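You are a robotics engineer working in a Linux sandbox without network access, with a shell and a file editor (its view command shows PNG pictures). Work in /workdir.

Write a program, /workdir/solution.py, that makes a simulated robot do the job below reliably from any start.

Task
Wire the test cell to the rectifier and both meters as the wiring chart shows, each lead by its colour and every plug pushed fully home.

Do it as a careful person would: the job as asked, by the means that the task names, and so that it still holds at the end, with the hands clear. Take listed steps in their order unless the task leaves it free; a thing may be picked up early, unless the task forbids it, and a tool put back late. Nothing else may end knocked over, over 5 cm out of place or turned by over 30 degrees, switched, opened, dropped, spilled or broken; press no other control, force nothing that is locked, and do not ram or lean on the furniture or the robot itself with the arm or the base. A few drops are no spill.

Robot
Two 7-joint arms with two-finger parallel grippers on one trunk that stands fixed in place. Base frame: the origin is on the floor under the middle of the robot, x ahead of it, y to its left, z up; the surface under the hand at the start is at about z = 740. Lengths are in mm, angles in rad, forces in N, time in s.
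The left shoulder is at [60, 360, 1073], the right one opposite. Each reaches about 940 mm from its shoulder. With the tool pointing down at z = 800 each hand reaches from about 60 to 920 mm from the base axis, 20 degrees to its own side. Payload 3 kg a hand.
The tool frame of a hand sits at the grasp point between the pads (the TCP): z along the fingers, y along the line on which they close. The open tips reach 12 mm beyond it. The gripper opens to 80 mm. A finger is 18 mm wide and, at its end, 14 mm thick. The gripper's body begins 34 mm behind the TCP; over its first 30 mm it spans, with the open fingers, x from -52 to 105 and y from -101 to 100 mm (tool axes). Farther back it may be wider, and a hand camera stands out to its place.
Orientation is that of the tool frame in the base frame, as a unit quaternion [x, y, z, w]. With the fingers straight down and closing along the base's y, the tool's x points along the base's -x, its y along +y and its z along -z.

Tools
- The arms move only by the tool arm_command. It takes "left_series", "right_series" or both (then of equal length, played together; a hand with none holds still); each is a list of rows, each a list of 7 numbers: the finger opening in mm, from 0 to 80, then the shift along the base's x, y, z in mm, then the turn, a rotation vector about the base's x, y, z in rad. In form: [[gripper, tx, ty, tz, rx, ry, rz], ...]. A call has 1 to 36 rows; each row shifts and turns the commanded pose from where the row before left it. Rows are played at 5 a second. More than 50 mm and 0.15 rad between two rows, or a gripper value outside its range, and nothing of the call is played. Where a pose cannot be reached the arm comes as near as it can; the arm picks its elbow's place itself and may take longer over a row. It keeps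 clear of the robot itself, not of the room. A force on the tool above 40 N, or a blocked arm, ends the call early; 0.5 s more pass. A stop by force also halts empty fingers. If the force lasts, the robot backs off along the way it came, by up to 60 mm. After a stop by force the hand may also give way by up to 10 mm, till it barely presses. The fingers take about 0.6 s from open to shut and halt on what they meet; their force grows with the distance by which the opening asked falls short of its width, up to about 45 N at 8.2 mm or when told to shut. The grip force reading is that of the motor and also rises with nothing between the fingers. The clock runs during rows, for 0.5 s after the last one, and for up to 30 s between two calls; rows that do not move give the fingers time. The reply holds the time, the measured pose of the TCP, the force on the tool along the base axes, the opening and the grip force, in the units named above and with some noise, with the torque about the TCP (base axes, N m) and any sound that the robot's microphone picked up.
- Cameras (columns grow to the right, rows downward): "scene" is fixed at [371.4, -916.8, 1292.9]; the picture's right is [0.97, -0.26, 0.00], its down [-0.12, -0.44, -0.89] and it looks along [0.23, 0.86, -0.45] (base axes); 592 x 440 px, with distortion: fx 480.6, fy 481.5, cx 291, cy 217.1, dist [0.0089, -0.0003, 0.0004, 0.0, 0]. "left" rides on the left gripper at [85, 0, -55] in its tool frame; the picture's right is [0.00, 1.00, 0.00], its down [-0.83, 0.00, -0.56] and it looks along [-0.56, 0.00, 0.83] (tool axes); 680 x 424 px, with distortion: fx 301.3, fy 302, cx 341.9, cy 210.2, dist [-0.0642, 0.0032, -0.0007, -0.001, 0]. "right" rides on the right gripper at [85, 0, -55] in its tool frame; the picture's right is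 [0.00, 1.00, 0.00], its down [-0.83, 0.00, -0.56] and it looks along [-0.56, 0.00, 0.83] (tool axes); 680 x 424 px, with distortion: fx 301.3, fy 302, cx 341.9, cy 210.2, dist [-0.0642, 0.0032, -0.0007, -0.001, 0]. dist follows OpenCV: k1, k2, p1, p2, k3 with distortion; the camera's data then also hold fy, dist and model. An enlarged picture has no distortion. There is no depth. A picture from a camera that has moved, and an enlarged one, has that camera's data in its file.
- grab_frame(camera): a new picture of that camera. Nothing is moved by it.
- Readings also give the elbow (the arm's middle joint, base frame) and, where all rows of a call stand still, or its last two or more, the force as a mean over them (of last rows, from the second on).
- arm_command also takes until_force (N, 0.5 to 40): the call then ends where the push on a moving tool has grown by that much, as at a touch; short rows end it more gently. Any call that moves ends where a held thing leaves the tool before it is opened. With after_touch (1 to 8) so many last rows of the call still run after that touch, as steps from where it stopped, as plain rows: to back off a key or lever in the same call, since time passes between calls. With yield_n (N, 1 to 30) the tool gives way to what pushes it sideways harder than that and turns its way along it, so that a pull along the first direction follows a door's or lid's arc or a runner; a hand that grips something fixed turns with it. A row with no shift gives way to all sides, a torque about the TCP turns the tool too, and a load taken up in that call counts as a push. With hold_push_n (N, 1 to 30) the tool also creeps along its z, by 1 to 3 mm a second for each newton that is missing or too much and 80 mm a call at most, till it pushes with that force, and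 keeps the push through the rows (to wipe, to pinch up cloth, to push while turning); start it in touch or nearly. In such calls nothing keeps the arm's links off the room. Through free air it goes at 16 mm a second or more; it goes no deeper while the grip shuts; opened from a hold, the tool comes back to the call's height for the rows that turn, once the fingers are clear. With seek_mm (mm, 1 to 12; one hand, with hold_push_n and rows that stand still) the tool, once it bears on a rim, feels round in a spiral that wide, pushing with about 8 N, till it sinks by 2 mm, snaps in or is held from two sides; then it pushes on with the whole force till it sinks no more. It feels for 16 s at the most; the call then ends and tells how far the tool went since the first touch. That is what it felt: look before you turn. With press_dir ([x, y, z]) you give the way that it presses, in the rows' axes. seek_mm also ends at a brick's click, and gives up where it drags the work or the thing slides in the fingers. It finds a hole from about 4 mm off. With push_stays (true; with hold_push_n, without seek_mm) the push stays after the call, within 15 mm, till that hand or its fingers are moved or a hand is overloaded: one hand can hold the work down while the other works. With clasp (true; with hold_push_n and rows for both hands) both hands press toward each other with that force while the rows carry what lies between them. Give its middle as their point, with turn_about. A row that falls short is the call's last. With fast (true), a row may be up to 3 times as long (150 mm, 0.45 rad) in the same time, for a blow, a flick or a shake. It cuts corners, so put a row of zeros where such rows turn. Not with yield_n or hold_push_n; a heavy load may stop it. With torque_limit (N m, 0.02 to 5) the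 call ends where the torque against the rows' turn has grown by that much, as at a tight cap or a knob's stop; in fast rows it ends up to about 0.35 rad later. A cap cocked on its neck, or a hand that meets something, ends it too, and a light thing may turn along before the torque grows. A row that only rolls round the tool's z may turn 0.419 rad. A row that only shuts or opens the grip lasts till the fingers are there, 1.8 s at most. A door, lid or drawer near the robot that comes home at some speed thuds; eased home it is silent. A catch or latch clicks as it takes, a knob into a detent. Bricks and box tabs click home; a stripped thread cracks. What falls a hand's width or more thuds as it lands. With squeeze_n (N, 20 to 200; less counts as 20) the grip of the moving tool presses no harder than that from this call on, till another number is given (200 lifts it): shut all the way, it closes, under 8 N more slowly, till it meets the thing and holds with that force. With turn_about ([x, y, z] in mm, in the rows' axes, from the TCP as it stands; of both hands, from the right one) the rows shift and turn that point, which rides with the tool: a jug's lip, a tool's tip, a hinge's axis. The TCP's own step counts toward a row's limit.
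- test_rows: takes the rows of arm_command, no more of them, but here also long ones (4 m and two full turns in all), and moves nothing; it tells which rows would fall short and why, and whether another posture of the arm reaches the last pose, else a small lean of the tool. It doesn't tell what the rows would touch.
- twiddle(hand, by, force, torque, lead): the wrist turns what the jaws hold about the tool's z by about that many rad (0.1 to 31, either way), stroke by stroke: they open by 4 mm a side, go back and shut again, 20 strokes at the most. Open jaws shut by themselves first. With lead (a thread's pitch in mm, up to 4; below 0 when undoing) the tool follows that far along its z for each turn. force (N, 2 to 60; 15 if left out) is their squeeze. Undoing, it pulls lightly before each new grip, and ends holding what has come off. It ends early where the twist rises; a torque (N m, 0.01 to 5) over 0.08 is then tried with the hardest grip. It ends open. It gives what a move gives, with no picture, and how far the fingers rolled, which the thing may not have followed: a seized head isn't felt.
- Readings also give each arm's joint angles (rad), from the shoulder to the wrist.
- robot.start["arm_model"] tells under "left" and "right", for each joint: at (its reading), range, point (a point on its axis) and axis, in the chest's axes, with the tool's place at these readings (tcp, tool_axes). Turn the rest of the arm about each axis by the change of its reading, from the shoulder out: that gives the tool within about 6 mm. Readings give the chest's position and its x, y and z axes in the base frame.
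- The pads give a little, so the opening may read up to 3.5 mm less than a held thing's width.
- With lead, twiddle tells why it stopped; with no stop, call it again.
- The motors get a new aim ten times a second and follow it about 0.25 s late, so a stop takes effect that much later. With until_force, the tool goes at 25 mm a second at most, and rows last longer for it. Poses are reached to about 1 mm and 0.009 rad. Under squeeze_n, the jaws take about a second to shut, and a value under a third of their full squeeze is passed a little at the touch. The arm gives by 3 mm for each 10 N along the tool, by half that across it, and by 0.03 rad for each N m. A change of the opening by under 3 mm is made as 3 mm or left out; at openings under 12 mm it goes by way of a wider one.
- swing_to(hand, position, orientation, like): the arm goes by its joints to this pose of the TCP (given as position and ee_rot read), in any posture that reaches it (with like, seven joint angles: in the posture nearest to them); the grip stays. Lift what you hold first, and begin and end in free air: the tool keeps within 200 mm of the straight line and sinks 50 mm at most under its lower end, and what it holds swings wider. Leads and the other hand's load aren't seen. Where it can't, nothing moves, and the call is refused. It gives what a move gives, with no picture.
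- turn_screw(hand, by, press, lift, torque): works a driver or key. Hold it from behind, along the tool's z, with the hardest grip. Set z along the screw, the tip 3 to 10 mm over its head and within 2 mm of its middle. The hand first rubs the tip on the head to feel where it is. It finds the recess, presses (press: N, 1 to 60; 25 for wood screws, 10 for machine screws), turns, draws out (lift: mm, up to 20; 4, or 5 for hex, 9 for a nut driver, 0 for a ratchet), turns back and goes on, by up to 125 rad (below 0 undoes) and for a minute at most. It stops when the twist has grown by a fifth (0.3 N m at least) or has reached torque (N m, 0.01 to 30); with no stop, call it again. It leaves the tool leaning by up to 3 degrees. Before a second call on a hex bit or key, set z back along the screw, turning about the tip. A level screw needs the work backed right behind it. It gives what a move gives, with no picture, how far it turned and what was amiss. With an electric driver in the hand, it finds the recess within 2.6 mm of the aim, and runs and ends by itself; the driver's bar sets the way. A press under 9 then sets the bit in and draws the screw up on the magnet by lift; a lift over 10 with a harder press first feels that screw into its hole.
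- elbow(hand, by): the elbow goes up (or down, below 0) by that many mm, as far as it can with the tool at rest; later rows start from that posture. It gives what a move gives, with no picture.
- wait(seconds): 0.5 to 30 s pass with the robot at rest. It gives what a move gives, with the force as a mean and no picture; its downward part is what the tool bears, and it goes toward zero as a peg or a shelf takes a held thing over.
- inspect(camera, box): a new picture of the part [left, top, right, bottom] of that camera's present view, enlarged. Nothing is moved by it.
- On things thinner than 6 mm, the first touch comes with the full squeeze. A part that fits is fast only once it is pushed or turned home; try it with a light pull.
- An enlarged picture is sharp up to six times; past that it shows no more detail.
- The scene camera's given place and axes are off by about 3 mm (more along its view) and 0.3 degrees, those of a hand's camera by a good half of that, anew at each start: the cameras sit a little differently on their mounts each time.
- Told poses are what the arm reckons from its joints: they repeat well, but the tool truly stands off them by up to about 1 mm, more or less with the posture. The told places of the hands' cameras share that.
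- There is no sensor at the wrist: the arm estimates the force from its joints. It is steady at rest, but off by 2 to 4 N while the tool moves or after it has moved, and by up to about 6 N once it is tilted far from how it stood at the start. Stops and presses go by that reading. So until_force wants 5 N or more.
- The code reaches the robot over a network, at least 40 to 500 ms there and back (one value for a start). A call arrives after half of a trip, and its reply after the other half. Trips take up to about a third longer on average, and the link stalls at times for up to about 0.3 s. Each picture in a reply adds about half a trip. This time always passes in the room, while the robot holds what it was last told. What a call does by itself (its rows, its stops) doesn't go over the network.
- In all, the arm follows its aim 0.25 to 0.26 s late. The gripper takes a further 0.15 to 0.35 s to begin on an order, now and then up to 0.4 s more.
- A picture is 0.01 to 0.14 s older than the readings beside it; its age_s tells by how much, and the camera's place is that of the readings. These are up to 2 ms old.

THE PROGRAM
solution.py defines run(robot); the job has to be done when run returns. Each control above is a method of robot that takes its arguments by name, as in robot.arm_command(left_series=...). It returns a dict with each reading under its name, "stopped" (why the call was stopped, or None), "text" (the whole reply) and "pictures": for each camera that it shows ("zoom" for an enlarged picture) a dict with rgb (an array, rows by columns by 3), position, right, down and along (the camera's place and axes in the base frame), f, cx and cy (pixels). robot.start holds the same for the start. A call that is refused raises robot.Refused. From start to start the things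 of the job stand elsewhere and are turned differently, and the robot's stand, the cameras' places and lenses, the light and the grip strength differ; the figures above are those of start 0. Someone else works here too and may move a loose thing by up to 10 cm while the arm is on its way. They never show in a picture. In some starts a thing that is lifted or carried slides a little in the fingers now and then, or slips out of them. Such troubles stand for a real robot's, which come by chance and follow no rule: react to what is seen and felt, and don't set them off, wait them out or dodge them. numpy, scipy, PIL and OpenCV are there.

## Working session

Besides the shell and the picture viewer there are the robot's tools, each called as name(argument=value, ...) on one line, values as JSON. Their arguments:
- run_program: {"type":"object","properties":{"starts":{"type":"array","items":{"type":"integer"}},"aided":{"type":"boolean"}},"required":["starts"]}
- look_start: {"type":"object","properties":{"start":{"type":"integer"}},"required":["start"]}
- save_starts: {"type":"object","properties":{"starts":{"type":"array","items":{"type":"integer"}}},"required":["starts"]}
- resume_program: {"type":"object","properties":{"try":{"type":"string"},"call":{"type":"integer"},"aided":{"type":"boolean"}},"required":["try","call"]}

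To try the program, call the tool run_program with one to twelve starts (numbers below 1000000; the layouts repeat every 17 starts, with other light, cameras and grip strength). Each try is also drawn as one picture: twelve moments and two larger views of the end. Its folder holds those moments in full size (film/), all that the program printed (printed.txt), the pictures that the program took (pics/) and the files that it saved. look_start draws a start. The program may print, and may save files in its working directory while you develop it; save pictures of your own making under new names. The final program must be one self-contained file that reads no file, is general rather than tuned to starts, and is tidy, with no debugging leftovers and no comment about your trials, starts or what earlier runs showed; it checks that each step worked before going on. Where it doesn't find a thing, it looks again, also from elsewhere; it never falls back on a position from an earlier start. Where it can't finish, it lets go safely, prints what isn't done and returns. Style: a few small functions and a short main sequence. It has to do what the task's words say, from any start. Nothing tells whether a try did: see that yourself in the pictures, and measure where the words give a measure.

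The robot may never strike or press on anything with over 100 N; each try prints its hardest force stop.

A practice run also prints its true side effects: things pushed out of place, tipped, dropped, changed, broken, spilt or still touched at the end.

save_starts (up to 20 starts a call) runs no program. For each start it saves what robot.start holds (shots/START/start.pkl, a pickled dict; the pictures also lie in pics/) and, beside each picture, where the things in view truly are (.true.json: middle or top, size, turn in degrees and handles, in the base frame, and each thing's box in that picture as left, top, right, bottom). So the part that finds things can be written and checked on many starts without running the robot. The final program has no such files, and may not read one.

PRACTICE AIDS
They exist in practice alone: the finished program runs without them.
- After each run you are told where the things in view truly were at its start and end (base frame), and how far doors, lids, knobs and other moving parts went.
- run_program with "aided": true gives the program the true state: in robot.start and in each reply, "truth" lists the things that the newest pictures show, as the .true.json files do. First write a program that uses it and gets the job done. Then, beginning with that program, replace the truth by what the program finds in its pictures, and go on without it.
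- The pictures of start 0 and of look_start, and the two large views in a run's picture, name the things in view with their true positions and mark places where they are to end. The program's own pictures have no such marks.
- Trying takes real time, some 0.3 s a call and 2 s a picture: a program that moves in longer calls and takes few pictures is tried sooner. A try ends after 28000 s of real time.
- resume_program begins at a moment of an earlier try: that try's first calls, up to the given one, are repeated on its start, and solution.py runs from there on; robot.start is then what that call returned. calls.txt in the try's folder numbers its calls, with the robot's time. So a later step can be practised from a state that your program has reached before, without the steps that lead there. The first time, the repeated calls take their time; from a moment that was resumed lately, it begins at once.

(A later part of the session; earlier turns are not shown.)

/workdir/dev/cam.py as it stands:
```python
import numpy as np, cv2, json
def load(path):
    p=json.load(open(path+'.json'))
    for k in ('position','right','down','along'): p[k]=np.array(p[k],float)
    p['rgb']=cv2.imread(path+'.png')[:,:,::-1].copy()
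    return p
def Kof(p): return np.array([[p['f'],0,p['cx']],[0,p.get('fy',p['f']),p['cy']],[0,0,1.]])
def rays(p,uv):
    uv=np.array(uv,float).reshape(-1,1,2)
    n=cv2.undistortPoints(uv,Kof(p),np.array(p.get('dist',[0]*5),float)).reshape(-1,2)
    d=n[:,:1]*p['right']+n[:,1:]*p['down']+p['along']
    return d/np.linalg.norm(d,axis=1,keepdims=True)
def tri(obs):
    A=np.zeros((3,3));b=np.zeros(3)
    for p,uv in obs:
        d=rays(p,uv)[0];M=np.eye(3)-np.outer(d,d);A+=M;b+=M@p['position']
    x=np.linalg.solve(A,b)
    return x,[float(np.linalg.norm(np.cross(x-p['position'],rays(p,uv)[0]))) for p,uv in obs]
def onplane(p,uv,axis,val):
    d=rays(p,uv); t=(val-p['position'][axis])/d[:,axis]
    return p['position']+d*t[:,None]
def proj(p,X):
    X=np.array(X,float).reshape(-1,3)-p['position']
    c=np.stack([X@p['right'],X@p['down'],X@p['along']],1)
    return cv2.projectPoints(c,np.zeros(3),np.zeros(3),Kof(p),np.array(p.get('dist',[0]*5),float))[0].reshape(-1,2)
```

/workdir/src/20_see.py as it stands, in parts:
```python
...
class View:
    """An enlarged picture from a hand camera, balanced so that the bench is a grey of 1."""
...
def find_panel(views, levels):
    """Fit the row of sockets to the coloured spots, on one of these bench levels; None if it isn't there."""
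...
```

```bash
cd /workdir && cat src/50_do.py; cat dev/build.sh dev/trace.py dev/log.sh dev/calls.py
```

```text
# ---------------------------------------------------------------- working

LOOKOUTS = [(200, 225, 340), (120, 150, 300), (260, 300, 300), (300, 180, 340)]    # out, aside, height


def find_workplace(hands):
    """Calibrate both cameras on their own fingers and find the instruments, looking around if need be."""
    for hand in hands:
        view = hand.look([120, 130, 560, 404])
        hand.camera, hand.white = CAMERA + camera_shift(view, hand.position, hand.rotation, hand.opening), None
    for x, y in ((None, None), (540, 240), (440, 260), (620, 240), (540, 420)):
        if x:
            travel({hand: [(np.array([x, hand.sign * y, BENCH + 360]), attitude(0, 0))] for hand in hands})
        panel = find_panel([hand.look([20, 0, 660, 399]) for hand in hands], BENCH + np.arange(-60, 61, 4))
        if panel:
            return Job(hands, panel)
    return None


def survey(job, lookout=LOOKOUTS[0]):
    """Lift both hands clear and note where the loose plugs and the cables lie."""
    out, aside, height = lookout
    middle = SOCKETS[-1][1] / 2
    travel({hand: [raised((hand.position, hand.rotation), max(0, job.panel.bench + 170 - hand.position[2])),
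                   (job.panel.at(out, middle + hand.sign * aside, height), attitude(job.panel.yaw, -8 * DEG))]
            for hand in job.hands})
    for hand in job.hands:
        hand.white = None
    views = [hand.look([100, 0, 580, 299]) for hand in job.hands]
    note_bench(job, views)
    return views


def note_bench(job, views):
    job.plugs = []
    for colour in COLOURS:
        left, right = (from_above(view, job.panel, colour)[1] for view in views)
        job.cover[colour] = np.where(CHART[..., 1] > SOCKETS[-1][1] / 2, left, right)
        sockets, plugs = job.open_sockets(colour), []
        seen = [plug for view in views for plug in find_plugs(view, job.panel, colour)] if sockets else []
        for plug in sorted(seen, key=lambda plug: -plug.match):
            if len(plugs) < len(sockets) and all(norm(plug.centre - other.centre) > 15 for other in plugs):
                plugs.append(plug)
        pairing = min(itertools.permutations(sockets), key=lambda order: sum(
            norm(plug.centre - job.panel.socket(index)) ** 2 for plug, index in zip(plugs, order)))
        job.plugs += [replace(plug, socket=index) for plug, index in zip(plugs, pairing)]


def feel_bench(job):
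    """Touch a bare spot of the bench for its level, and fit the row of sockets to that."""
    views = survey(job)
    spots = [job.panel.at(out, along, 0) for out, along in grid((260, 200, 320, 380), range(0, 700, 100))]
    spot = min(spots, key=lambda spot: cables_in(job, None, spot, job.panel.yaw, (-25, 25), 30))
    hand, pose = hands_for(job, spot)[0], placing(spot, HEEL, attitude(job.panel.yaw, 15 * DEG))
    hand.jaws = 0
    travel({hand: [raised(pose, 80), raised(pose, 20)], **job.parking(hand)})
    if hand.feel(-36 * UP, 6, step=3)["stopped"]:
        job.panel = find_panel(views, [(hand.position + hand.rotation.apply(HEEL))[2]]) or job.panel


def look_closely(job, hand, plug, pose):
    """Hover over a pose near a plug, and find the plug again from there."""
    travel({hand: [raised(pose, 150), raised(pose, 70)], **job.parking(hand)})
    seen = fit_plug(hand.look([170, 60, 510, 272]), plug.colour, plug.centre)
    if seen.match < 0.65 or norm(seen.centre - plug.centre) > 14 or abs(wrap(seen.yaw - plug.yaw)) > 25 * DEG:
        raise Setback(f"the {plug.colour} plug isn't where it was")
    return replace(seen, socket=plug.socket)


def rake(job, plug, hand, yaw, length):
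    """Hook the shut fingers behind a plug and draw it out; where they land on top, they roll it out."""
    job.tried.append((plug.centre, yaw))
    hand.jaws = 0
    pose, _ = hook_pose(job, look_closely(job, hand, plug, hook_pose(job, plug, yaw)[0]), yaw)
    if pose is None:
        raise Setback("there is no room for the fingers")
    hand.go(raised(pose, 14))
    hand.feel(-14 * UP, 6, step=3)
    over = hand.position[2] - pose[0][2]
    if over > 9:
        raise Setback("the hand met something on its way down")
    pressed = (hand.position - min(over, 3) * UP, hand.rotation)
    hand.play(hand.rows([pressed, (pose[0] - 12 * heading(yaw), pose[1])], step=4)
              + [[0, *(-(length - 6) / 8 * heading(yaw)), 0, 0, 0]] * 8)
    hand.shift(4 * heading(yaw) + 30 * UP)


def take(job, plug, hand, grip):
    """Grip a plug by its body. Gives the middle of the body in the tool frame."""
    job.tried.append((grip.heel, grip.yaw))
    hand.jaws = grip.jaws
    seen = look_closely(job, hand, plug, grip.pose)
    grip = grip_at(job, seen, wrap(grip.yaw - seen.yaw - np.pi * grip.backwards), grip.backwards)
    if not fits(job, grip.pose, hand.jaws, margin=1.5):
        raise Setback("there is no room for the hand")
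    hand.go(raised(grip.pose, 16))
    hand.feel(grip.pose[0] - hand.position, 7)
    grip.heel[2] = (hand.position + hand.rotation.apply(HEEL))[2]
    if grip.heel[2] > job.panel.bench + 8:
        raise Setback("the hand met something on its way down")
    hand.set_jaws(0)
    if not 10.5 < hand.opening < 13.5:
        raise Setback(f"the grip on the {plug.colour} plug is not good")
    return held_middle(job, grip)


def carry(job, hand, goal):
    way = carrying_way(job, (hand.position, hand.rotation), goal)
    if way is None:
        raise Setback("there is no room to turn the plug")
    hand.go(*way)
    if hand.opening < 10.5:
        raise Setback("the plug slipped out")


def lay_aside(job, plug, hand, grip, goal):
    take(job, plug, hand, grip)
    carry(job, hand, raised(goal, 8))
    hand.feel(-8 * UP, 7)
    hand.set_jaws(36)
    job.laid_aside.append(plug.socket)


def push_home(job, hand, index, middle):
    """Feed the held plug's pin into its socket and push until it snaps. Tells whether it did."""
    ahead = heading(job.panel.yaw)
    for _ in range(2):
        hand.go(facing_socket(job, index, middle, 9))
    replies = [hand.feel(18 * ahead, 12, step=3)]
    if replies[-1]["stopped"]:
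        replies.append(hand.play([[0] * 7] * 2, hold_push_n=20, press_dir=ahead.tolist(), seek_mm=5))
    for force in (24, 35):
        short = (facing_socket(job, index, middle, -PIN)[0] - hand.position) @ ahead
        if short > 13 or any("snap" in reply["text"] for reply in replies):
            break
        replies.append(hand.feel((short + 18) * ahead, force, step=2))
    return any("snap" in reply["text"] for reply in replies)


def plug_in(job, plug, hand, grip, goal):
    middle = take(job, plug, hand, grip)
    carry(job, hand, facing_socket(job, plug.socket, middle, 55, -20))
    hand.look([262, 240, 422, 400])
    if not push_home(job, hand, plug.socket, middle):
        raise Setback(f"the {plug.colour} plug didn't snap in")
    job.home.add(plug.socket)
    hand.set_jaws(30)
    hand.shift(45 * UP - 20 * heading(job.panel.yaw))


def let_go(job):
    """Put down whatever a hand still holds, away from the instruments, and open it."""
    for hand in job.hands:
        out, along, height = job.panel.local(hand.position)
        if hand.jaws == 0 and hand.opening > 2:
            if height > 30:
                hand.play(hand.rows([(job.panel.at(max(out, 110), along, height), hand.rotation)], step=20))
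                hand.feel(-(height - 21) * UP, 7, step=5)
            hand.set_jaws(hand.opening + 20)


def make_room(job, plug, by_hand=True):
    """Bring a plug to a better place: carried if it can be taken, else raked. Tells whether there was a way."""
    route = route_aside(job, plug)
    if route:
        lay_aside(job, plug, *route)
        return True
    stroke = best_rake(job, plug)
    if stroke:
        rake(job, plug, *stroke)
    return bool(stroke)


def next_step(job):
    """Do the most pressing thing for the plugs in sight. Tells whether there was one to do."""
    def slack(plug):
        return min([CABLES[plug.colour] - norm(other.centre - job.panel.socket(plug.socket))
                    for other in job.plugs if other.colour == plug.colour and other is not plug] + [0])

    in_turn = sorted(job.plugs, key=lambda plug: (job.order.index(plug.colour), bool(grips(job, plug)), -slack(plug)))
    for plug in reversed(in_turn):
        if in_the_way(job, plug) and job.laid_aside.count(plug.socket) < 2 and make_room(job, plug):
            return True
    for plug in in_turn:
        route = route_to_socket(job, plug)
        if route:
            plug_in(job, plug, *route)
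        if route or make_room(job, plug):
            return True
    return False


def wiring_order(job):
    """The nearest lead first, so that none is dragged over another; the long black one spans the rest."""
    def distance(colour):
        return np.mean([job.panel.local(plug.centre)[0] for plug in job.plugs if plug.colour == colour] or [LOOP])

    return sorted(HUES, key=distance) + ["black"]


def check_seats(job):
    for index in sorted(job.home):
        hand = hands_for(job, job.panel.socket(index) - job.panel.at(0, SOCKETS[-1][1] / 2, 0))[0]
        local = (hand.rotation.inv().apply(job.panel.at(15, SOCKETS[index][1], SOCKET_HEIGHT) - hand.position) - hand.camera) @ np.array([[0, 1, 0], [-.83, 0, -.56], [-.56, 0, .83]]).T
        u, v = local[:2] / local[2] * 301 + (341, 211)
        hand.look([int(u - 50), int(v - 35), int(u + 50), int(v + 35)])


def wire(job):
    feel_bench(job)
    lookout = 0
    for _ in range(45):
        try:
            survey(job, LOOKOUTS[lookout % len(LOOKOUTS)])
            job.order = job.order or wiring_order(job)
            if len(job.home) == len(SOCKETS):
                check_seats(job)
                return
            lookout = 0 if next_step(job) else lookout + 1
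            if lookout > 4:
                return
        except Setback:
            let_go(job)


def run(robot):
    readings = dict(robot.start)
    job = find_workplace([Hand(robot, side, readings) for side in ("left", "right")])
    if job is None:
        print("Not done: the instruments were not found.")
        return
    wire(job)
    missing = [SOCKETS[index][0] for index in range(len(SOCKETS)) if index not in job.home]
    print("Not plugged in: " + ", ".join(missing) if missing else "All ten plugs are home.")
#!/bin/sh
# dev/build.sh [final]
cd /workdir
if [ "$1" = final ]; then cat src/*.py > solution.py; else cat src/*.py dev/trace.py > solution.py; fi
python3 -c "import solution" && wc -l solution.py


# ---- dev tracing
import pickle, sys, time, traceback
np.set_printoptions(precision=1, suppress=True, linewidth=200)
_plain_run = run
_T = dict(n=0, t=0, job=None, log=None, rec=None, depth=0)
def _P(*a):
    print(f"[{_T['n']:3d} {_T['t']:5.0f}]", *a, file=_T['log'], flush=True)
def _fmt(x):
    job = _T['job']
    if isinstance(x, Plug):
        o = job.panel.local(x.centre) if job else x.centre
        return f"{x.colour[:3]}{'' if x.socket is None else x.socket}({o[0]:.0f},{o[1]:.0f},{x.yaw / DEG:.0f}°,{x.match:.2f})"
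    if isinstance(x, Grip): return f"grip({x.yaw / DEG:.0f}°,j{x.jaws:.0f},h{x.heel[2] - job.panel.bench:.1f},{'BACK,' * x.backwards}c{x.cost:.1f})"
    if isinstance(x, Hand): return x.side[0].upper()
    if isinstance(x, (Job, View)): return ''
    if isinstance(x, tuple) and len(x) == 2 and isinstance(x[1], Rotation):
        o = job.panel.local(x[0]); a = x[1].apply([0, 1, 0]); return f"pose({o[0]:.0f},{o[1]:.0f},{o[2]:.0f},{np.arctan2(-a[0], a[1]) / DEG:.0f}°)"
    if isinstance(x, (list, tuple)): return '[' + ' '.join(map(_fmt, x)) + ']'
    if isinstance(x, float): return f"{x:.2f}"
    return str(x)
def _trace(name, result):
    f = globals().get(name)
    if f is None: return
    def g(*a, **k):
        if a and isinstance(a[0], Job): _T['job'] = a[0]
        if not result: _P(name.upper(), *filter(None, map(_fmt, a)))
        try: r = f(*a, **k)
        except Setback as e:
            if not getattr(e, 'told', 0): _P('  SETBACK in', name, e); e.told = 1
            raise
        if name == 'survey': _P('survey', *map(_fmt, a[0].plugs), 'home', sorted(a[0].home), '' if a[0].order is None else ''.join(c[:3] + ' ' for c in a[0].order))
        elif name == 'feel_bench': _P('panel', a[0].panel)
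        elif result: _P('  ' + name, _fmt(r))
        return r
    globals()[name] = g
for _n in ('plug_in', 'lay_aside', 'rake', 'let_go', 'reseat', 'pull_cable'): _trace(_n, False)
for _n in ('survey', 'feel_bench', 'look_closely', 'take', 'push_home', 'camera_shift', 'see_held', 'see_socket', 'seat_gap'): _trace(_n, True)
class _Spy:
    def __init__(s, robot): s._r = robot; s.start = robot.start; s.Refused = robot.Refused
    def __getattr__(s, name):
        def call(**kw):
            r = getattr(s._r, name)(**kw); _T['n'] += 1; _T['t'] = r.get('time', _T['t'])
            fr = sys._getframe(1); who = []
            while fr and len(who) < 8: who.append(fr.f_code.co_name); fr = fr.f_back
            meta = None
            if name == 'inspect':
                h = sys._getframe(1).f_locals['self']; job = _T['job']
                meta = dict(side=h.side, pos=h.position, quat=h.rotation.as_quat(), camera=h.camera, white=h.white, opening=h.opening,
                            panel=job and (job.panel.origin, job.panel.yaw), home=job and sorted(job.home))
            slim = {k: v for k, v in r.items() if k != 'pictures'}
            slim['pictures'] = {c: {k: v for k, v in p.items() if k != 'rgb'} for c, p in (r.get('pictures') or {}).items()}
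            if _T['rec']: pickle.dump(dict(n=_T['n'], name=name, kw=kw, reply=slim, who=who, meta=meta), _T['rec']); _T['rec'].flush()
            if name != 'inspect' and name != 'test_rows':
                extra = [l[:110].replace('the force on the tool changed by as much as was asked; the commanded pose now lies on the', 'force') for l in r['text'].split('\n') if not l.startswith(('left_', 'right_', 'chest', 'time', 'right joints', 'left joints', 'stops so far'))]
                side = 'left' if 'left_series' in kw or kw.get('hand') == 'left' else 'right'
                if (extra or 'until_force' in kw or 'set_jaws' in who) and _T['job']:
                    _P('    ', side[0], _T['job'].panel.local(np.array(r[side + '_position'])), 'F', r[side + '_force'], 'o', r[side + '_opening'], {k: v for k, v in kw.items() if k in ('until_force', 'seek_mm')} or '', *[e[:100] for e in extra])
            elif name == 'test_rows' and 'every row' not in r['text']: _P('     test', r['text'][:100])
            return r
        return call
def run(robot, log=None):
    _T['log'] = log or open('log.txt', 'w'); _T['rec'] = None if log else open('calls.pkl', 'wb')
    try: _plain_run(_Spy(robot))
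    except Exception: _P(traceback.format_exc()); raise
    _P('END', _T['job'] and sorted(_T['job'].home))
#!/bin/sh
# compact view of a run's log: dev/log.sh DIR [full]
if [ "$2" = full ]; then cut -c1-250 runs/$1/log.txt; else grep -v -e '\]      [lr] ' -e '\]   take' -e 'camera_shift' -e 'look_closely' -e 'push_home True' -e 'LET_GO' runs/$1/log.txt | sed 's/,0\.[0-9][0-9])/)/g; s/°//g; s/ home .*//' | cut -c1-230; fi
import pickle,sys,numpy as np,cv2
def load(run):
    out=[]; f=open(f'/workdir/runs/{run}/calls.pkl','rb')
    while True:
        try: out.append(pickle.load(f))
        except EOFError: return out
def rgb(run,n): return cv2.imread(f'/workdir/runs/{run}/pics/{n:03d}_zoom.png')[:,:,::-1].copy()
if __name__=='__main__':
    np.set_printoptions(precision=2,suppress=True,linewidth=200)
    for c in load(sys.argv[1]):
        if c['n'] in map(int,sys.argv[2:]):
            r=c['reply']; print(c['n'],c['name'],c['who'][1:4],[l for l in r['text'].split('\n') if not l.startswith(('left_','right_','chest','left joints','right joints'))])
            for s in ('left','right'):
                if s+'_series' in c['kw'] and s+'_position' in r: print('   ',s,len(c['kw'][s+'_series']),r[s+'_position'],r[s+'_joint angles'],r[s+'_elbow'],r[s+'_force'])
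```

View /workdir/start0/pics/000_scene.png

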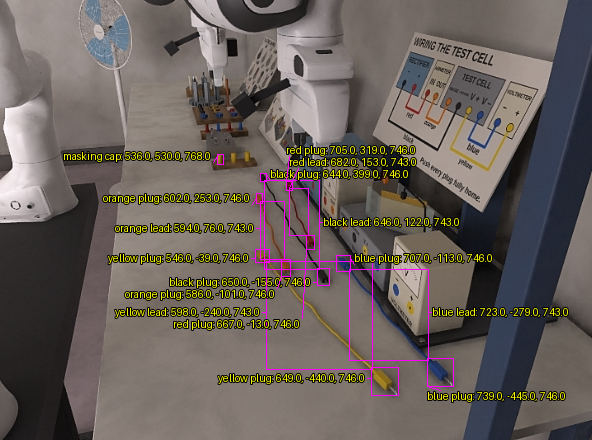

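```bash
cd /workdir && ls runs runs/007_start6 runs/007_start6/film; head -30 runs/007_start6/calls.txt | cut -c1-200; ls runs/007_start6/pics | head; dev/log.sh 007_start6 | head -70; cat dev/mont.py; nproc; free -g
```

```text
runs:
002_start0
003_start0
004_start0
004_start1
004_start10
004_start11
004_start2
004_start3
004_start4
004_start5
004_start6
004_start7
004_start8
004_start9
005_start0
005_start1
005_start10
005_start6
006_start0
006_start1
006_start10
006_start6
007_start0
007_start1
007_start10
007_start6

runs/007_start6:
calls.pkl
calls.txt
film
film.png
log.txt
pics
printed.txt
solution.py

runs/007_start6/film:
00_0s.png
01_24s.png
02_40s.png
03_63s.png
04_87s.png
05_114s.png
06_137s.png
07_174s.png
08_221s.png
09_276s.png
10_330s.png
11_393s.png
1 0.1 s inspect
2 0.4 s inspect
3 0.8 s inspect
4 1.0 s inspect
5 2.5 s arm_command
6 2.6 s inspect
7 2.7 s inspect
8 6.8 s arm_command
9 9.1 s arm_command
10 11.8 s arm_command
11 11.9 s inspect
12 12.1 s inspect
13 13.4 s test_rows
14 17.7 s arm_command
15 17.8 s inspect
16 18.9 s arm_command
17 20.3 s arm_command
18 21.5 s arm_command
19 23.7 s arm_command
20 24.7 s arm_command
21 25.9 s arm_command
22 28.9 s arm_command
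23 29.0 s inspect
24 29.2 s inspect
25 30.9 s test_rows
26 33.3 s arm_command
27 33.4 s inspect
28 34.6 s arm_command
29 36.2 s arm_command
30 37.2 s arm_command
000_left.json
000_left.png
000_right.json
000_right.png
000_scene.json
000_scene.png
001_zoom.json
001_zoom.png
002_zoom.json
002_zoom.png
[  7     2] survey red8(77,592,92) red7(65,269,-87) ora5(161,222,-95) ora6(134,565,87) yel3(111,422,83) yel0(159,21,-97) blu2(101,259,90) blu1(103,-63,-90) bla9(126,696,78) bla4(223,161,-96)
[  9     9] panel Panel(origin=array([ 688.2, -338.1,  788.4]), yaw=np.float64(-0.0034563303116750908))
[ 12    12] survey red7(64,268,-87) red8(78,591,93) ora5(161,220,-95) ora6(135,563,87) yel3(112,422,83) yel0(157,20,-96) blu1(101,-64,-92) blu2(100,259,91) bla4(220,163,-98) bla9(127,695,78)
[ 13    12] LAY_ASIDE ora6(135,563,87) L grip(72,j32,h5.0,c1.4) pose(248,405,22,50)
[ 24    29] survey red7(65,269,-87) red8(78,592,93) ora6(241,418,47) ora5(153,169,-33) yel0(158,20,-97) yel3(112,421,83) blu1(102,-64,-90) blu2(100,259,89) bla4(222,162,-96) bla9(128,695,78)
[ 25    29] LAY_ASIDE ora5(153,169,-33) R grip(-33,j22,h3.0,c0.0) pose(173,294,20,-50)
[ 36    44] survey red7(65,269,-87) red8(78,592,92) ora5(165,282,-15) ora6(250,491,34) yel0(158,21,-98) yel3(112,422,83) blu2(100,261,90) blu1(102,-62,-90) bla4(221,163,-98) bla9(128,695,79)
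[ 37    44] LAY_ASIDE yel0(158,21,-98) R grip(-83,j32,h3.0,c0.9) pose(173,-15,20,-50)
[ 48    61] survey red7(65,268,-88) red8(78,591,93) ora5(165,281,-15) ora6(250,491,34) yel3(125,348,72) yel0(172,-30,-61) blu2(101,259,90) blu1(102,-63,-90) bla9(128,695,80) bla4(222,162,-98)
[ 49    61] RAKE red7(65,268,-88) R -0.44 60
[ 58    75] survey red7(121,277,-101) red8(78,594,95) ora5(176,278,-16) ora6(250,491,34) yel3(124,349,71) yel0(172,-31,-61) blu1(102,-63,-90) blu2(137,256,98) bla9(128,695,78) bla4(222,161,-95)
[ 59    75] RAKE red7(121,277,-101) R -0.88 30
[ 68    90] survey red7(141,301,-112) red8(74,612,93) ora6(250,492,31) ora5(192,272,-28) yel3(130,352,65) yel0(172,-30,-65) blu1(102,-63,-89) blu2(155,254,107) bla9(127,695,77) bla4(221,163,-92)
[ 69    90] PLUG_IN red7(141,301,-112) L grip(-97,j32,h5.0,c2.0) pose(101,444,41,-0)
[ 85   119] survey red8(70,624,31) ora5(193,265,-18) ora6(251,491,31) yel0(141,117,-114) yel3(101,462,166) blu1(101,-63,-89) blu2(139,257,99) bla4(222,162,-93) bla9(128,694,80)
[ 86   119] LAY_ASIDE yel0(141,117,-114) R grip(-99,j32,h5.0,c1.5) pose(173,-15,22,-50)
[ 97   137] survey red8(70,624,30) ora5(193,266,-19) ora6(250,492,31) yel0(168,-28,-59) yel3(141,340,117) blu1(102,-64,-90) blu2(140,254,100) bla9(128,695,79) bla4(221,160,-89)
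[ 98   137] PLUG_IN red8(70,624,30) L grip(30,j22,h5.0,c0.1) pose(101,542,41,-0)
[114   159] survey ora5(193,266,-18) ora6(250,492,31) yel0(168,-28,-59) yel3(140,338,112) blu1(101,-63,-90) blu2(140,255,99) bla9(127,694,77) bla4(221,161,-90)
[115   159] PLUG_IN blu1(101,-63,-90) R grip(-75,j32,h3.0,c0.7) pose(101,54,39,-0)
[131   185] survey ora5(193,266,-18) ora6(251,492,31) yel3(141,340,110) yel0(168,-28,-61) blu2(144,258,56) bla9(127,695,76) bla4(221,162,-91)
[132   185] PLUG_IN blu2(144,258,56) R grip(14,j50,h5.0,c2.0) pose(101,135,41,-0)
[148   208] survey ora5(195,268,-12) ora6(250,492,33) yel0(168,-29,-62) yel3(141,341,105) bla9(127,695,78) bla4(221,162,-90)
[149   208] PLUG_IN yel3(141,341,105) R grip(90,j32,h5.0,c1.0) pose(101,193,41,-0)
[165   233] survey ora5(223,223,-47) ora6(251,492,33) yel0(168,-39,-68) bla4(221,168,-92) bla9(127,695,77)
[166   233] PLUG_IN yel0(168,-39,-68) R grip(-53,j32,h3.0,c0.3) pose(101,-0,39,-0)
[182   256] survey ora5(223,223,-47) ora6(250,492,32) bla4(221,163,-91) bla9(127,695,78)
[183   256] PLUG_IN ora6(250,492,32) L grip(32,j22,h3.0,c0.1) pose(101,390,39,-0)
[199   281] survey ora5(220,230,-64) bla4(222,163,-92) bla9(127,693,77)
[200   281] PLUG_IN ora5(220,230,-64) R grip(-49,j32,h5.0,c0.7) pose(101,309,41,-0)
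[211   313]   push_home False
[211   313]   SETBACK in plug_in the orange plug didn't snap in
[217   321] survey ora5(97,300,-3) bla4(222,161,-90) bla9(127,694,76)
[218   321] PLUG_IN ora5(97,300,-3) R grip(-3,j22,h5.0,c0.1) pose(101,309,41,-0)
[234   342] survey bla4(222,162,-92) bla9(128,695,78)
[235   342] PLUG_IN bla4(222,162,-92) R grip(-77,j32,h3.0,c0.7) pose(101,251,39,-0)
[251   366] survey bla9(130,678,73)
[252   366] PLUG_IN bla9(130,678,73) L grip(58,j32,h3.0,c0.4) pose(101,622,39,-0)
[266   388]   SETBACK in survey a move ended early
[269   391] survey
[279   391] END [0, 1, 2, 3, 4, 5, 6, 7, 8, 9]
import sys,cv2,numpy as np,glob,os
def mont(files,out,cols=3,w=660,h=412):
    ims=[]
    for f in files:
        im=cv2.imread(f) if isinstance(f,str) else f
        s=min(w/im.shape[1],h/im.shape[0]); im=cv2.resize(im,None,fx=s,fy=s,interpolation=cv2.INTER_AREA)
        c=np.zeros((h,w,3),np.uint8); c[:im.shape[0],:im.shape[1]]=im[:h,:w]
        if isinstance(f,str): cv2.putText(c,os.path.basename(f)[:-4],(4,16),0,0.55,(0,255,0),1)
        ims.append(c)
    while len(ims)%cols: ims.append(np.zeros((h,w,3),np.uint8))
    cv2.imwrite(out,np.vstack([np.hstack(ims[i:i+cols]) for i in range(0,len(ims),cols)]))
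if __name__=='__main__':
    cols=int(sys.argv[1]); w=int(sys.argv[2])
    mont(sys.argv[3:],'/workdir/view/a.png',cols,w,int(w*424/680))
2
               total        used        free      shared  buff/cache   available
Mem:               3           0           3           0           0           3
Swap:              0           0           0
```

View /workdir/runs/007_start6/film.png

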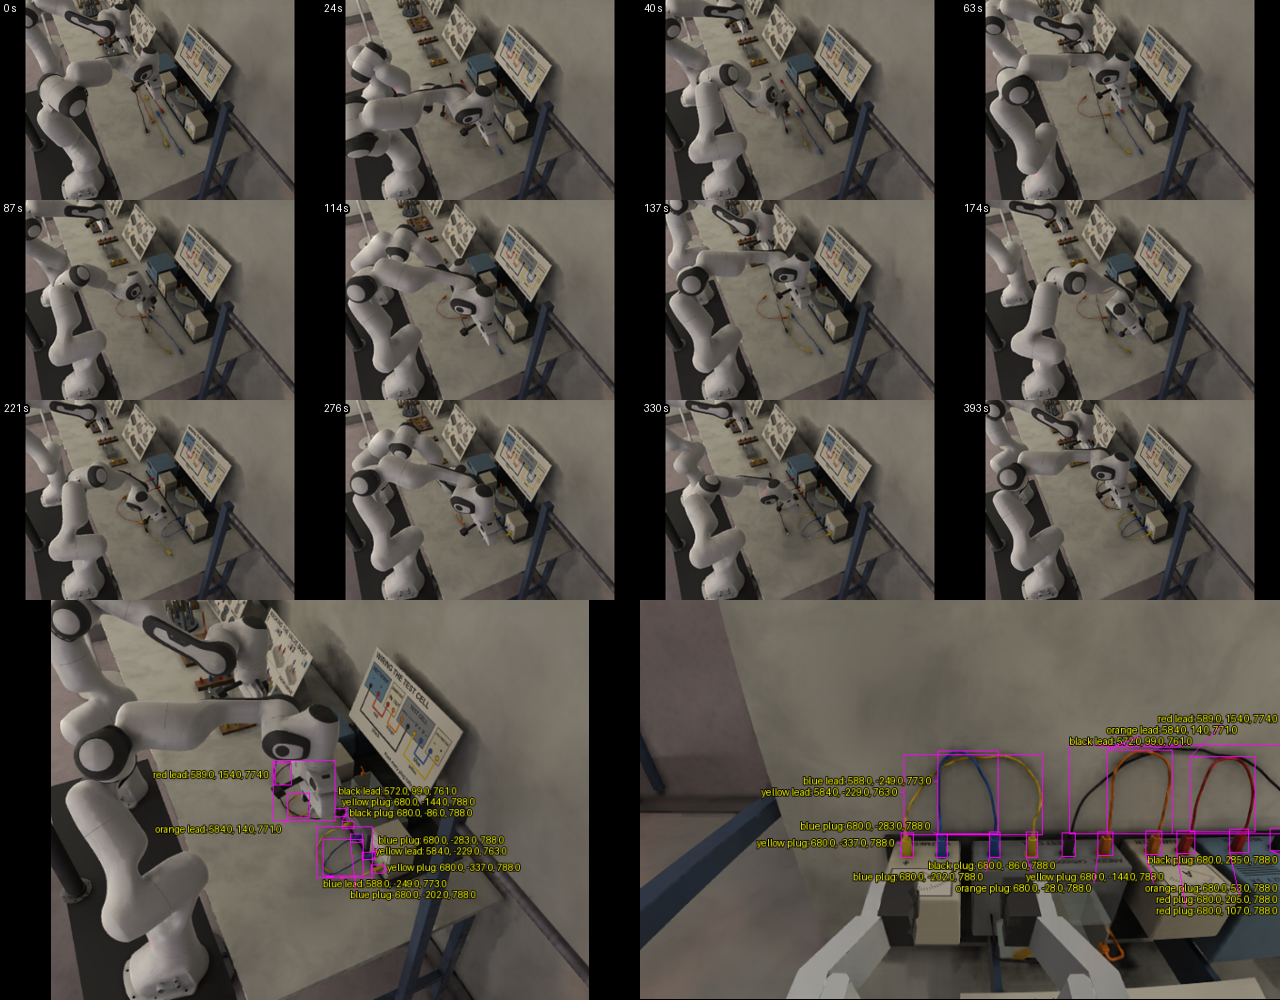

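```bash
cd /workdir && ls runs/007_start6/pics | grep png | tr '\n' ' '; cat runs/007_start6/pics/005_zoom.json; grep -c inspect runs/007_start6/calls.txt; cat shots/0/*.true.json | head -c 3000; ls shots/0
```

```text
000_left.png 000_right.png 000_scene.png 001_zoom.png 002_zoom.png 003_zoom.png 004_zoom.png 006_zoom.png 007_zoom.png 013_zoom.png 014_zoom.png 018_zoom.png 028_zoom.png 029_zoom.png 032_zoom.png 042_zoom.png 043_zoom.png 047_zoom.png 057_zoom.png 058_zoom.png 062_zoom.png 070_zoom.png 071_zoom.png 074_zoom.png 082_zoom.png 083_zoom.png 087_zoom.png 094_zoom.png 103_zoom.png 104_zoom.png 108_zoom.png 118_zoom.png 119_zoom.png 122_zoom.png 128_zoom.png 137_zoom.png 138_zoom.png 142_zoom.png 147_zoom.png 157_zoom.png 158_zoom.png 161_zoom.png 167_zoom.png 176_zoom.png 177_zoom.png 180_zoom.png 186_zoom.png 195_zoom.png 196_zoom.png 199_zoom.png 204_zoom.png 213_zoom.png 214_zoom.png 218_zoom.png 223_zoom.png 232_zoom.png 233_zoom.png 236_zoom.png 242_zoom.png 252_zoom.png 253_zoom.png 256_zoom.png 262_zoom.png 270_zoom.png 271_zoom.png 274_zoom.png 280_zoom.png 288_zoom.png 289_zoom.png 293_zoom.png 298_zoom.png 308_zoom.png 309_zoom.png 310_zoom.png 311_zoom.png 312_zoom.png 313_zoom.png 314_zoom.png 315_zoom.png 316_zoom.png 317_zoom.png 318_zoom.png 319_zoom.png 80
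pics
start.pklcat: runs/007_start6/pics/005_zoom.json: No such file or directory
cat: 'shots/0/*.true.json': No such file or directory
```

```bash
cd /workdir && cat > dev/calls.py <<'EOF'
import pickle,sys,glob,numpy as np,cv2
def load(run):
    out=[]; f=open(f'/workdir/runs/{run}/calls.pkl','rb')
    while True:
        try: out.append(pickle.load(f))
        except EOFError: return out
def path(run,n):
    ns=[c['n'] for c in load(run) if c['name']=='inspect']
    return sorted(glob.glob(f'/workdir/runs/{run}/pics/*_zoom.png'))[ns.index(n)]
def rgb(run,n): return cv2.imread(path(run,n))[:,:,::-1].copy()
if __name__=='__main__':
    np.set_printoptions(precision=2,suppress=True,linewidth=200)
    for c in load(sys.argv[1]):
        if c['n'] in map(int,sys.argv[2:]):
            r=c['reply']; print(c['n'],c['name'],c['who'][1:4],[l for l in r['text'].split('\n') if not l.startswith(('left_','right_','chest','left joints','right joints'))])
            for s in ('left','right'):
                if s+'_series' in c['kw'] and s+'_position' in r: print('   ',s,len(c['kw'][s+'_series']),r[s+'_position'],r[s+'_joint angles'],r[s+'_elbow'],r[s+'_force'])
EOF
ls shots/0/pics; python3 - <<'EOF'
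import json,glob
d=json.load(open('/workdir/shots/0/pics/000_scene.true.json')) if glob.glob('/workdir/shots/0/pics/000_scene.true.json') else None
print(json.dumps(d)[:2500])
EOF
cat dev/t5.py | head -50; python3 -c "import matplotlib; print(matplotlib.__version__)"
```

```text
000_left.json
000_left.png
000_left.true.json
000_right.json
000_right.png
000_right.true.json
000_scene.json
000_scene.png
000_scene.true.json
{"time_s": 0.0, "things": [{"name": "black lead", "centre": [646.0, 122.0, 743.0], "corners": [[649.0, -128.0, 746.0], [644.0, 372.0, 746.0], [644.0, 372.0, 746.0], [649.0, -128.0, 746.0]], "top_z": 747.0, "box": [264, 180, 319, 269]}, {"name": "black plug", "centre": [644.0, 399.0, 746.0], "size": [13.0, 13.0, 58.0], "yaw": 93.0, "tilt": 90, "foot_top_z": [740.0, 753.0], "box": [260, 173, 266, 181]}, {"name": "black plug", "centre": [650.0, -155.0, 746.0], "size": [13.0, 13.0, 58.0], "yaw": 91.0, "tilt": 90, "foot_top_z": [740.0, 753.0], "box": [317, 268, 329, 285]}, {"name": "yellow lead", "centre": [598.0, -240.0, 743.0], "corners": [[642.0, -414.0, 746.0], [553.0, -65.0, 746.0], [553.0, -65.0, 746.0], [642.0, -414.0, 746.0]], "top_z": 747.0, "box": [266, 261, 372, 369]}, {"name": "yellow plug", "centre": [546.0, -39.0, 746.0], "size": [13.0, 13.0, 58.0], "yaw": 105.0, "tilt": 90, "foot_top_z": [740.0, 753.0], "box": [255, 249, 269, 262]}, {"name": "yellow plug", "centre": [649.0, -440.0, 746.0], "size": [13.0, 13.0, 58.0], "yaw": 172.0, "tilt": 90, "foot_top_z": [740.0, 753.0], "box": [371, 367, 398, 395]}, {"name": "orange lead", "centre": [594.0, 76.0, 743.0], "corners": [[601.0, 226.0, 746.0], [601.0, 226.0, 746.0], [587.0, -74.0, 746.0], [587.0, -74.0, 746.0]], "top_z": 747.0, "box": [260, 201, 284, 259]}, {"name": "orange plug", "centre": [602.0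, 253.0, 746.0], "size": [13.0, 13.0, 58.0], "yaw": 18.0, "tilt": 90, "foot_top_z": [740.0, 753.0], "box": [256, 193, 262, 203]}, {"name": "orange plug", "centre": [586.0, -101.0, 746.0], "size": [13.0, 13.0, 58.0], "yaw": 156.0, "tilt": 90, "foot_top_z": [740.0, 753.0], "box": [281, 259, 290, 276]}, {"name": "blue lead", "centre": [723.0, -279.0, 743.0], "corners": [[736.0, -418.0, 747.0], [710.0, -140.0, 746.0], [710.0, -140.0, 746.0], [736.0, -418.0, 747.0]], "top_z": 747.0, "box": [349, 269, 428, 360]}, {"name": "blue plug", "centre": [707.0, -113.0, 746.0], "size": [13.0, 13.0, 58.0], "yaw": 115.0, "tilt": 90, "foot_top_z": [740.0, 753.0], "box": [336, 255, 350, 271]}, {"name": "blue plug", "centre": [739.0, -445.0, 746.0], "size": [13.0, 13.0, 58.0], "yaw": 67.0, "tilt": 90, "foot_top_z": [740.0, 753.0], "box": [427, 358, 453, 386]}, {"name": "red lead", "centre": [682.0, 153.0, 743.0], "corners": [[700.0, 292.0, 746.0], [700.0, 292.0, 746.0], [669.0, 14.0, 746.0], [669.0, 14.0, 746.0]], "top_z": 747.0, "box": [289, 188, 308, 235]}, {"name": "red plug", "centre": [705.0, 319.0, 746.0], "size": [13.0, 
import sys,glob,pickle,time,re; sys.path.insert(0,'dev')
import cam, json
exec(open('src/10_head.py').read()+open('src/20_see.py').read())
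np.set_printoptions(precision=2,suppress=True,linewidth=220)
def undist(p):
    q=dict(p); K=cam.Kof(p); K2=K.copy(); K2[0,0]=K2[1,1]=p['f']*1.6; K2[0,2]=340; K2[1,2]=-20
    m=cv2.initUndistortRectifyMap(K,np.array(p['dist']),None,K2,(680,300),cv2.CV_32FC1)
    q['rgb']=cv2.remap(p['rgb'],*m,cv2.INTER_CUBIC); q.update(f=K2[0,0],cx=340,cy=-20); return q
sh={}
for i in range(17):
    d=pickle.load(open(f'shots/{i}/start.pkl','rb'))
    for c in ('left','right'):
        R=Rotation.from_quat(d[c+'_ee_rot']); T=np.array(d[c+'_position'])
        sh[i,c]=camera_shift(View(undist(d['pictures'][c]),T+R.apply(CAMERA),100.),T,R,d[c+'_opening'])
a=np.array(list(sh.values())); print(a.mean(0),a.std(0),np.abs(a).max(0))
errs=[]
for i in range(12):
    fs=sorted(glob.glob(f'runs/004_start{i}/pics/*zoom.png')); P=[cam.load(f[:-4]) for f in fs]
    line=open(f'runs/004_start{i}/printed.txt').read().split('\n')[0]; pos=[np.array(x.split(),float) for x in re.findall(r'\[(.*?)\]',line)[:2]]
    R=attitude(0,np.radians(-8))
    views=[View(p,T+R.apply(CAMERA+sh[i,c]),np.median(p['rgb'][:250].reshape(-1,3),axis=0)) for p,T,c in zip(P,pos,('left','right'))]
    t=time.time(); panel=find_panel(views,740); t1=time.time()-t
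    print(i,panel and (panel.origin,round(np.degrees(panel.yaw),2)),round(t1,2),end=' ')
    if panel is None: panel=Panel(np.array([790. if i in (3,5,7) else 740,{3:-288,5:-288,7:-238,1:-238,10:-288}.get(i,-338),788]),0.)
    tr={}
    for c in ('scene','left','right'):
        for t_ in json.load(open(f'shots/{i}/pics/000_{c}.true.json'))['things']:
            if 'plug' in t_['name']: tr[tuple(t_['centre'])]=t_['name'].split()[0]
    t=time.time(); found=set(); ms=[]
    for v in views:
        for c in COLOURS:
            for p in find_plugs(v,panel,c):
                mid=p.centre+4*heading(p.yaw); k=min((k for k in tr if tr[k]==c),key=lambda k:np.linalg.norm(mid-k)); e=mid-k
                if np.linalg.norm(e)>5: print('\n    BAD',c,p.centre,round(p.match,2),e,end='')
                else: found.add(k); errs.append(e); ms.append(p.match)
    print(' t',round(time.time()-t,2),'found',len(found),'match',np.sort(ms)[:3],[(tr[k],k) for k in tr if k not in found])
errs=np.array(errs); print(errs.mean(0),errs.std(0))Traceback (most recent call last):
  File "<string>", line 1, in <module>
    import matplotlib; print(matplotlib.__version__)
    ^^^^^^^^^^^^^^^^^
ModuleNotFoundError: No module named 'matplotlib'
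```

```bash
cd /workdir && cat > dev/layouts.py <<'EOF'
import json,numpy as np,cv2
COL=dict(red=(30,30,220),orange=(0,130,255),yellow=(0,210,230),blue=(220,90,20),black=(20,20,20))
def things(i):
    tr={}
    for c in ('scene','left','right'):
        for t in json.load(open(f'/workdir/shots/{i}/pics/000_{c}.true.json'))['things']: tr[(t['name'],tuple(t['centre']))]=t
    return list(tr.values())
if __name__=='__main__':
    names=set()
    for i in range(17):
        T=things(i); names|={t['name'] for t in T}
        print(i,[(t['name'],t['centre']) for t in T if 'plug' not in t['name'] and 'lead' not in t['name']][:3])
    print(names)
EOF
python3 dev/layouts.py; grep -h "panel\|Panel" runs/00[4567]*/printed.txt runs/007*/log.txt | head -20; head -3 runs/004_start*/printed.txt | cut -c1-200 | head -20
```

```text
0 [('masking cap', [536.0, 530.0, 768.0])]
1 []
2 []
3 [('masking cap', [586.0, 580.0, 768.0])]
4 []
5 []
6 []
7 []
8 []
9 []
10 []
11 []
12 []
13 []
14 [('masking cap', [586.0, 580.0, 768.0])]
15 []
16 [('masking cap', [580.0, 580.0, 768.0])]
{'masking cap', 'black lead', 'black plug', 'orange lead', 'yellow plug', 'orange plug', 'red lead', 'blue lead', 'blue plug', 'yellow lead', 'red plug'}
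Panel(origin=array([ 738.8, -338.4,  787.8]), yaw=np.float64(-0.002853159225557471))
Panel(origin=array([ 741.2, -239.4,  786. ]), yaw=np.float64(0.0011850459451068895))
Panel(origin=array([ 740.7, -289.2,  786.1]), yaw=np.float64(3.2411218186466065e-05))
Panel(origin=array([ 689.9, -338.3,  787.1]), yaw=np.float64(-0.000599457852624311))
[  9    12] panel Panel(origin=array([ 739.1, -338. ,  788.4]), yaw=np.float64(-0.000255013483363518))
[  9     9] panel Panel(origin=array([ 740.3, -238.8,  788.3]), yaw=np.float64(0.004056972318574251))
[  9    11] panel Panel(origin=array([ 740.4, -288.6,  788.3]), yaw=np.float64(0.001953232875941093))
[  9     9] panel Panel(origin=array([ 688.2, -338.1,  788.4]), yaw=np.float64(-0.0034563303116750908))
==> runs/004_start0/printed.txt <==
1.3 None [ 489.6  210.1 1080.3] [ 489.7 -209.2 1080.1] [ 0.15 -0.21  0.15  2.25  0.08  1.23  0.27] [ 0.16 -0.21  0.16  2.26  0.08  1.22  0.28]
4.4 None [541.  190.4 869.9] [ 541.  -150.4  869.9] [ 0.25  0.23 -0.04  2.44 -1.44  0.09  1.63] [ 0.53  0.26 -0.23  2.42 -1.25  0.08  1.54]

==> runs/004_start1/printed.txt <==
1.4 None [ 489.   209.9 1080.4] [ 489.4 -210.2 1080.3] [ 0.16 -0.21  0.15  2.25  0.08  1.23  0.28] [ 0.27 -0.21  0.04  2.25  0.06  1.23  0.29]
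4.3 None [541.1 189.7 869.8] [ 540.4 -149.9  869.6] [ 0.26  0.23 -0.06  2.44 -1.46  0.08  1.65] [ 0.68  0.27 -0.38  2.43 -1.23  0.06  1.55]

==> runs/004_start10/printed.txt <==
1.3 None [ 489.1  209.8 1080.4] [ 489.5 -209.9 1079.8] [ 0.16 -0.21  0.15  2.25  0.08  1.23  0.28] [ 0.26 -0.21  0.05  2.25  0.06  1.23  0.29]
4.4 None [541.3 190.2 869.2] [ 541.3 -149.5  870.1] [ 0.27  0.23 -0.07  2.44 -1.47  0.08  1.66] [ 0.65  0.26 -0.35  2.42 -1.26  0.07  1.58]

==> runs/004_start11/printed.txt <==
2.0 None [ 490.8  210.6 1080. ] [ 491.2 -209.8 1079.7] [ 0.17 -0.21  0.14  2.25  0.07  1.23  0.28] [ 0.17 -0.21  0.14  2.25  0.07  1.23  0.28]
5.1 None [539.1 190.7 869.8] [ 539.4 -150.2  870.4] [ 0.27  0.23 -0.07  2.44 -1.45  0.08  1.64] [ 0.54  0.25 -0.24  2.43 -1.25  0.09  1.55]

==> runs/004_start2/printed.txt <==
1.5 None [ 489.8  210.3 1080.3] [ 489.5 -209.7 1080. ] [ 0.16 -0.21  0.15  2.25  0.08  1.23  0.27] [ 0.15 -0.21  0.16  2.25  0.08  1.23  0.28]
3.6 None [540.5 189.6 870. ] [ 539.9 -150.2  870.5] [ 0.25  0.23 -0.04  2.44 -1.45  0.09  1.64] [ 0.53  0.26 -0.23  2.42 -1.31  0.09  1.61]
```

```bash
cd /workdir && cat > dev/layouts.py <<'EOF'
import json,numpy as np,cv2,sys,pickle
sys.path.insert(0,'/workdir/dev')
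COL=dict(red=(30,30,220),orange=(0,130,255),yellow=(0,210,230),blue=(220,90,20),black=(20,20,20))
def things(i):
    tr={}
    for c in ('scene','left','right'):
        for t in json.load(open(f'/workdir/shots/{i}/pics/000_{c}.true.json'))['things']: tr[(t['name'],tuple(t['centre']))]=t
    return list(tr.values())
if __name__=='__main__':
    for i in range(17):
        print(i,json.load(open(f'/workdir/shots/{i}/pics/000_scene.json'))['position'], len([t for t in things(i) if 'plug' in t['name']]))
EOF
python3 dev/layouts.py; python3 dev/t5.py 2>&1 | cut -c1-90
```

```text
0 [371.4, -916.8, 1292.9] 10
1 [-91.5, -1198.9, 1815.3] 10
2 [405.8, -751.8, 1301.9] 10
3 [-269.7, -1503.1, 2179.2] 10
4 [410.4, -685.0, 1403.1] 10
5 [367.3, -661.4, 1528.0] 10
6 [89.7, -1136.0, 2123.5] 10
7 [479.2, 752.1, 1541.8] 10
8 [236.4, -677.1, 1437.6] 10
9 [-239.8, -1121.3, 1922.1] 10
10 [87.1, -906.4, 1607.9] 10
11 [311.7, -810.8, 1856.6] 10
12 [130.3, -884.7, 1704.5] 10
13 [334.6, 900.4, 1771.1] 10
14 [379.1, -785.2, 1220.8] 10
15 [-16.6, -917.1, 1609.5] 10
16 [263.1, -1056.4, 1436.7] 10
[-0.03  0.17  0.38] [1.59 0.74 2.02] [3.26 1.76 5.14]
Traceback (most recent call last):
  File "/workdir/dev/t5.py", line 22, in <module>
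    t=time.time(); panel=find_panel(views,740); t1=time.time()-t
                         ~~~~~~~~~~^^^^^^^^^^^
  File "<string>", line 193, in find_panel
TypeError: 'numpy.float64' object is not iterable
```

```bash
cd /workdir && cat > dev/t7.py <<'EOF'
import sys,glob,pickle,json; sys.path.insert(0,'dev')
import cam, layouts
exec(open('src/10_head.py').read()+open('src/20_see.py').read())
def undist(p):
    q=dict(p); K=cam.Kof(p); K2=K.copy(); s=2.5; K2[0,0]=K2[1,1]=p['f']*s; K2[0,2]=340*s; K2[1,2]=212*s
    m=cv2.initUndistortRectifyMap(K,np.array(p['dist']),None,K2,(int(680*s),int(424*s)),cv2.CV_32FC1)
    q['rgb']=cv2.remap(p['rgb'],*m,cv2.INTER_CUBIC); q.update(f=K2[0,0],cx=340*s,cy=212*s); return q
P={}
for i in range(17):
    d=pickle.load(open(f'shots/{i}/start.pkl','rb'))
    vs=[]
    for c in ('left','right'):
        q=undist(d['pictures'][c]); vs.append(View(q,np.array(q['position']),np.median(q['rgb'][:400].reshape(-1,3),axis=0)))
    p=find_panel(vs,[740]); 
    P[i]=None if p is None else (690+50*round((p.origin[0]-690)/50),-338+50*round((p.origin[1]+338)/50))
    print(i,p,P[i])
json.dump(P,open('dev/panels.json','w'))
EOF
python3 dev/t7.py
```

```text
0 Panel(origin=array([ 738.8813938 , -339.08545842,  788.        ]), yaw=np.float64(-0.0046487575693826754)) (740, -338)
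1 Panel(origin=array([ 740.72142418, -239.79692632,  788.        ]), yaw=np.float64(0.002304903692286047)) (740, -238)
2 Panel(origin=array([ 738.16772138, -337.16434345,  788.        ]), yaw=np.float64(-0.0006553371040674769)) (740, -338)
3 Panel(origin=array([ 790.79625169, -287.88647505,  788.        ]), yaw=np.float64(-0.001293257846588754)) (790, -288)
4 Panel(origin=array([ 689.33725206, -289.30162248,  788.        ]), yaw=np.float64(-0.0011071221208347809)) (690, -288)
5 Panel(origin=array([ 795.04426221, -285.63138049,  788.        ]), yaw=np.float64(0.016835573157586138)) (790, -288)
6 Panel(origin=array([ 689.91124744, -339.24692118,  788.        ]), yaw=np.float64(-0.0027697232669723964)) (690, -338)
7 Panel(origin=array([ 788.16368279, -240.37442798,  788.        ]), yaw=np.float64(-0.006207323968162516)) (790, -238)
8 Panel(origin=array([ 741.99743577, -337.26439396,  788.        ]), yaw=np.float64(0.002744225712346179)) (740, -338)
9 Panel(origin=array([ 691.80683996, -339.1824028 ,  788.        ]), yaw=np.float64(-0.0014184168309563264)) (690, -338)
10 Panel(origin=array([ 737.33418177, -288.86756713,  788.        ]), yaw=np.float64(-0.002219342175656289)) (740, -288)
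11 Panel(origin=array([ 688.85818658, -339.4456643 ,  788.        ]), yaw=np.float64(-0.003989924679852665)) (690, -338)
12 Panel(origin=array([ 739.57092973, -337.98734229,  788.        ]), yaw=np.float64(0.0004762932223222122)) (740, -338)
13 Panel(origin=array([ 790.42746353, -291.06479046,  788.        ]), yaw=np.float64(-0.0024061485579895572)) (790, -288)
14 Panel(origin=array([ 790.93032867, -288.07841688,  788.        ]), yaw=np.float64(-0.008049422013813524)) (790, -288)
15 Panel(origin=array([ 693.50217887, -340.61133166,  788.        ]), yaw=np.float64(0.0028667470467215205)) (690, -338)
16 Panel(origin=array([ 739.54231448, -287.54620234,  788.        ]), yaw=np.float64(0.0021346936205473275)) (740, -288)
```

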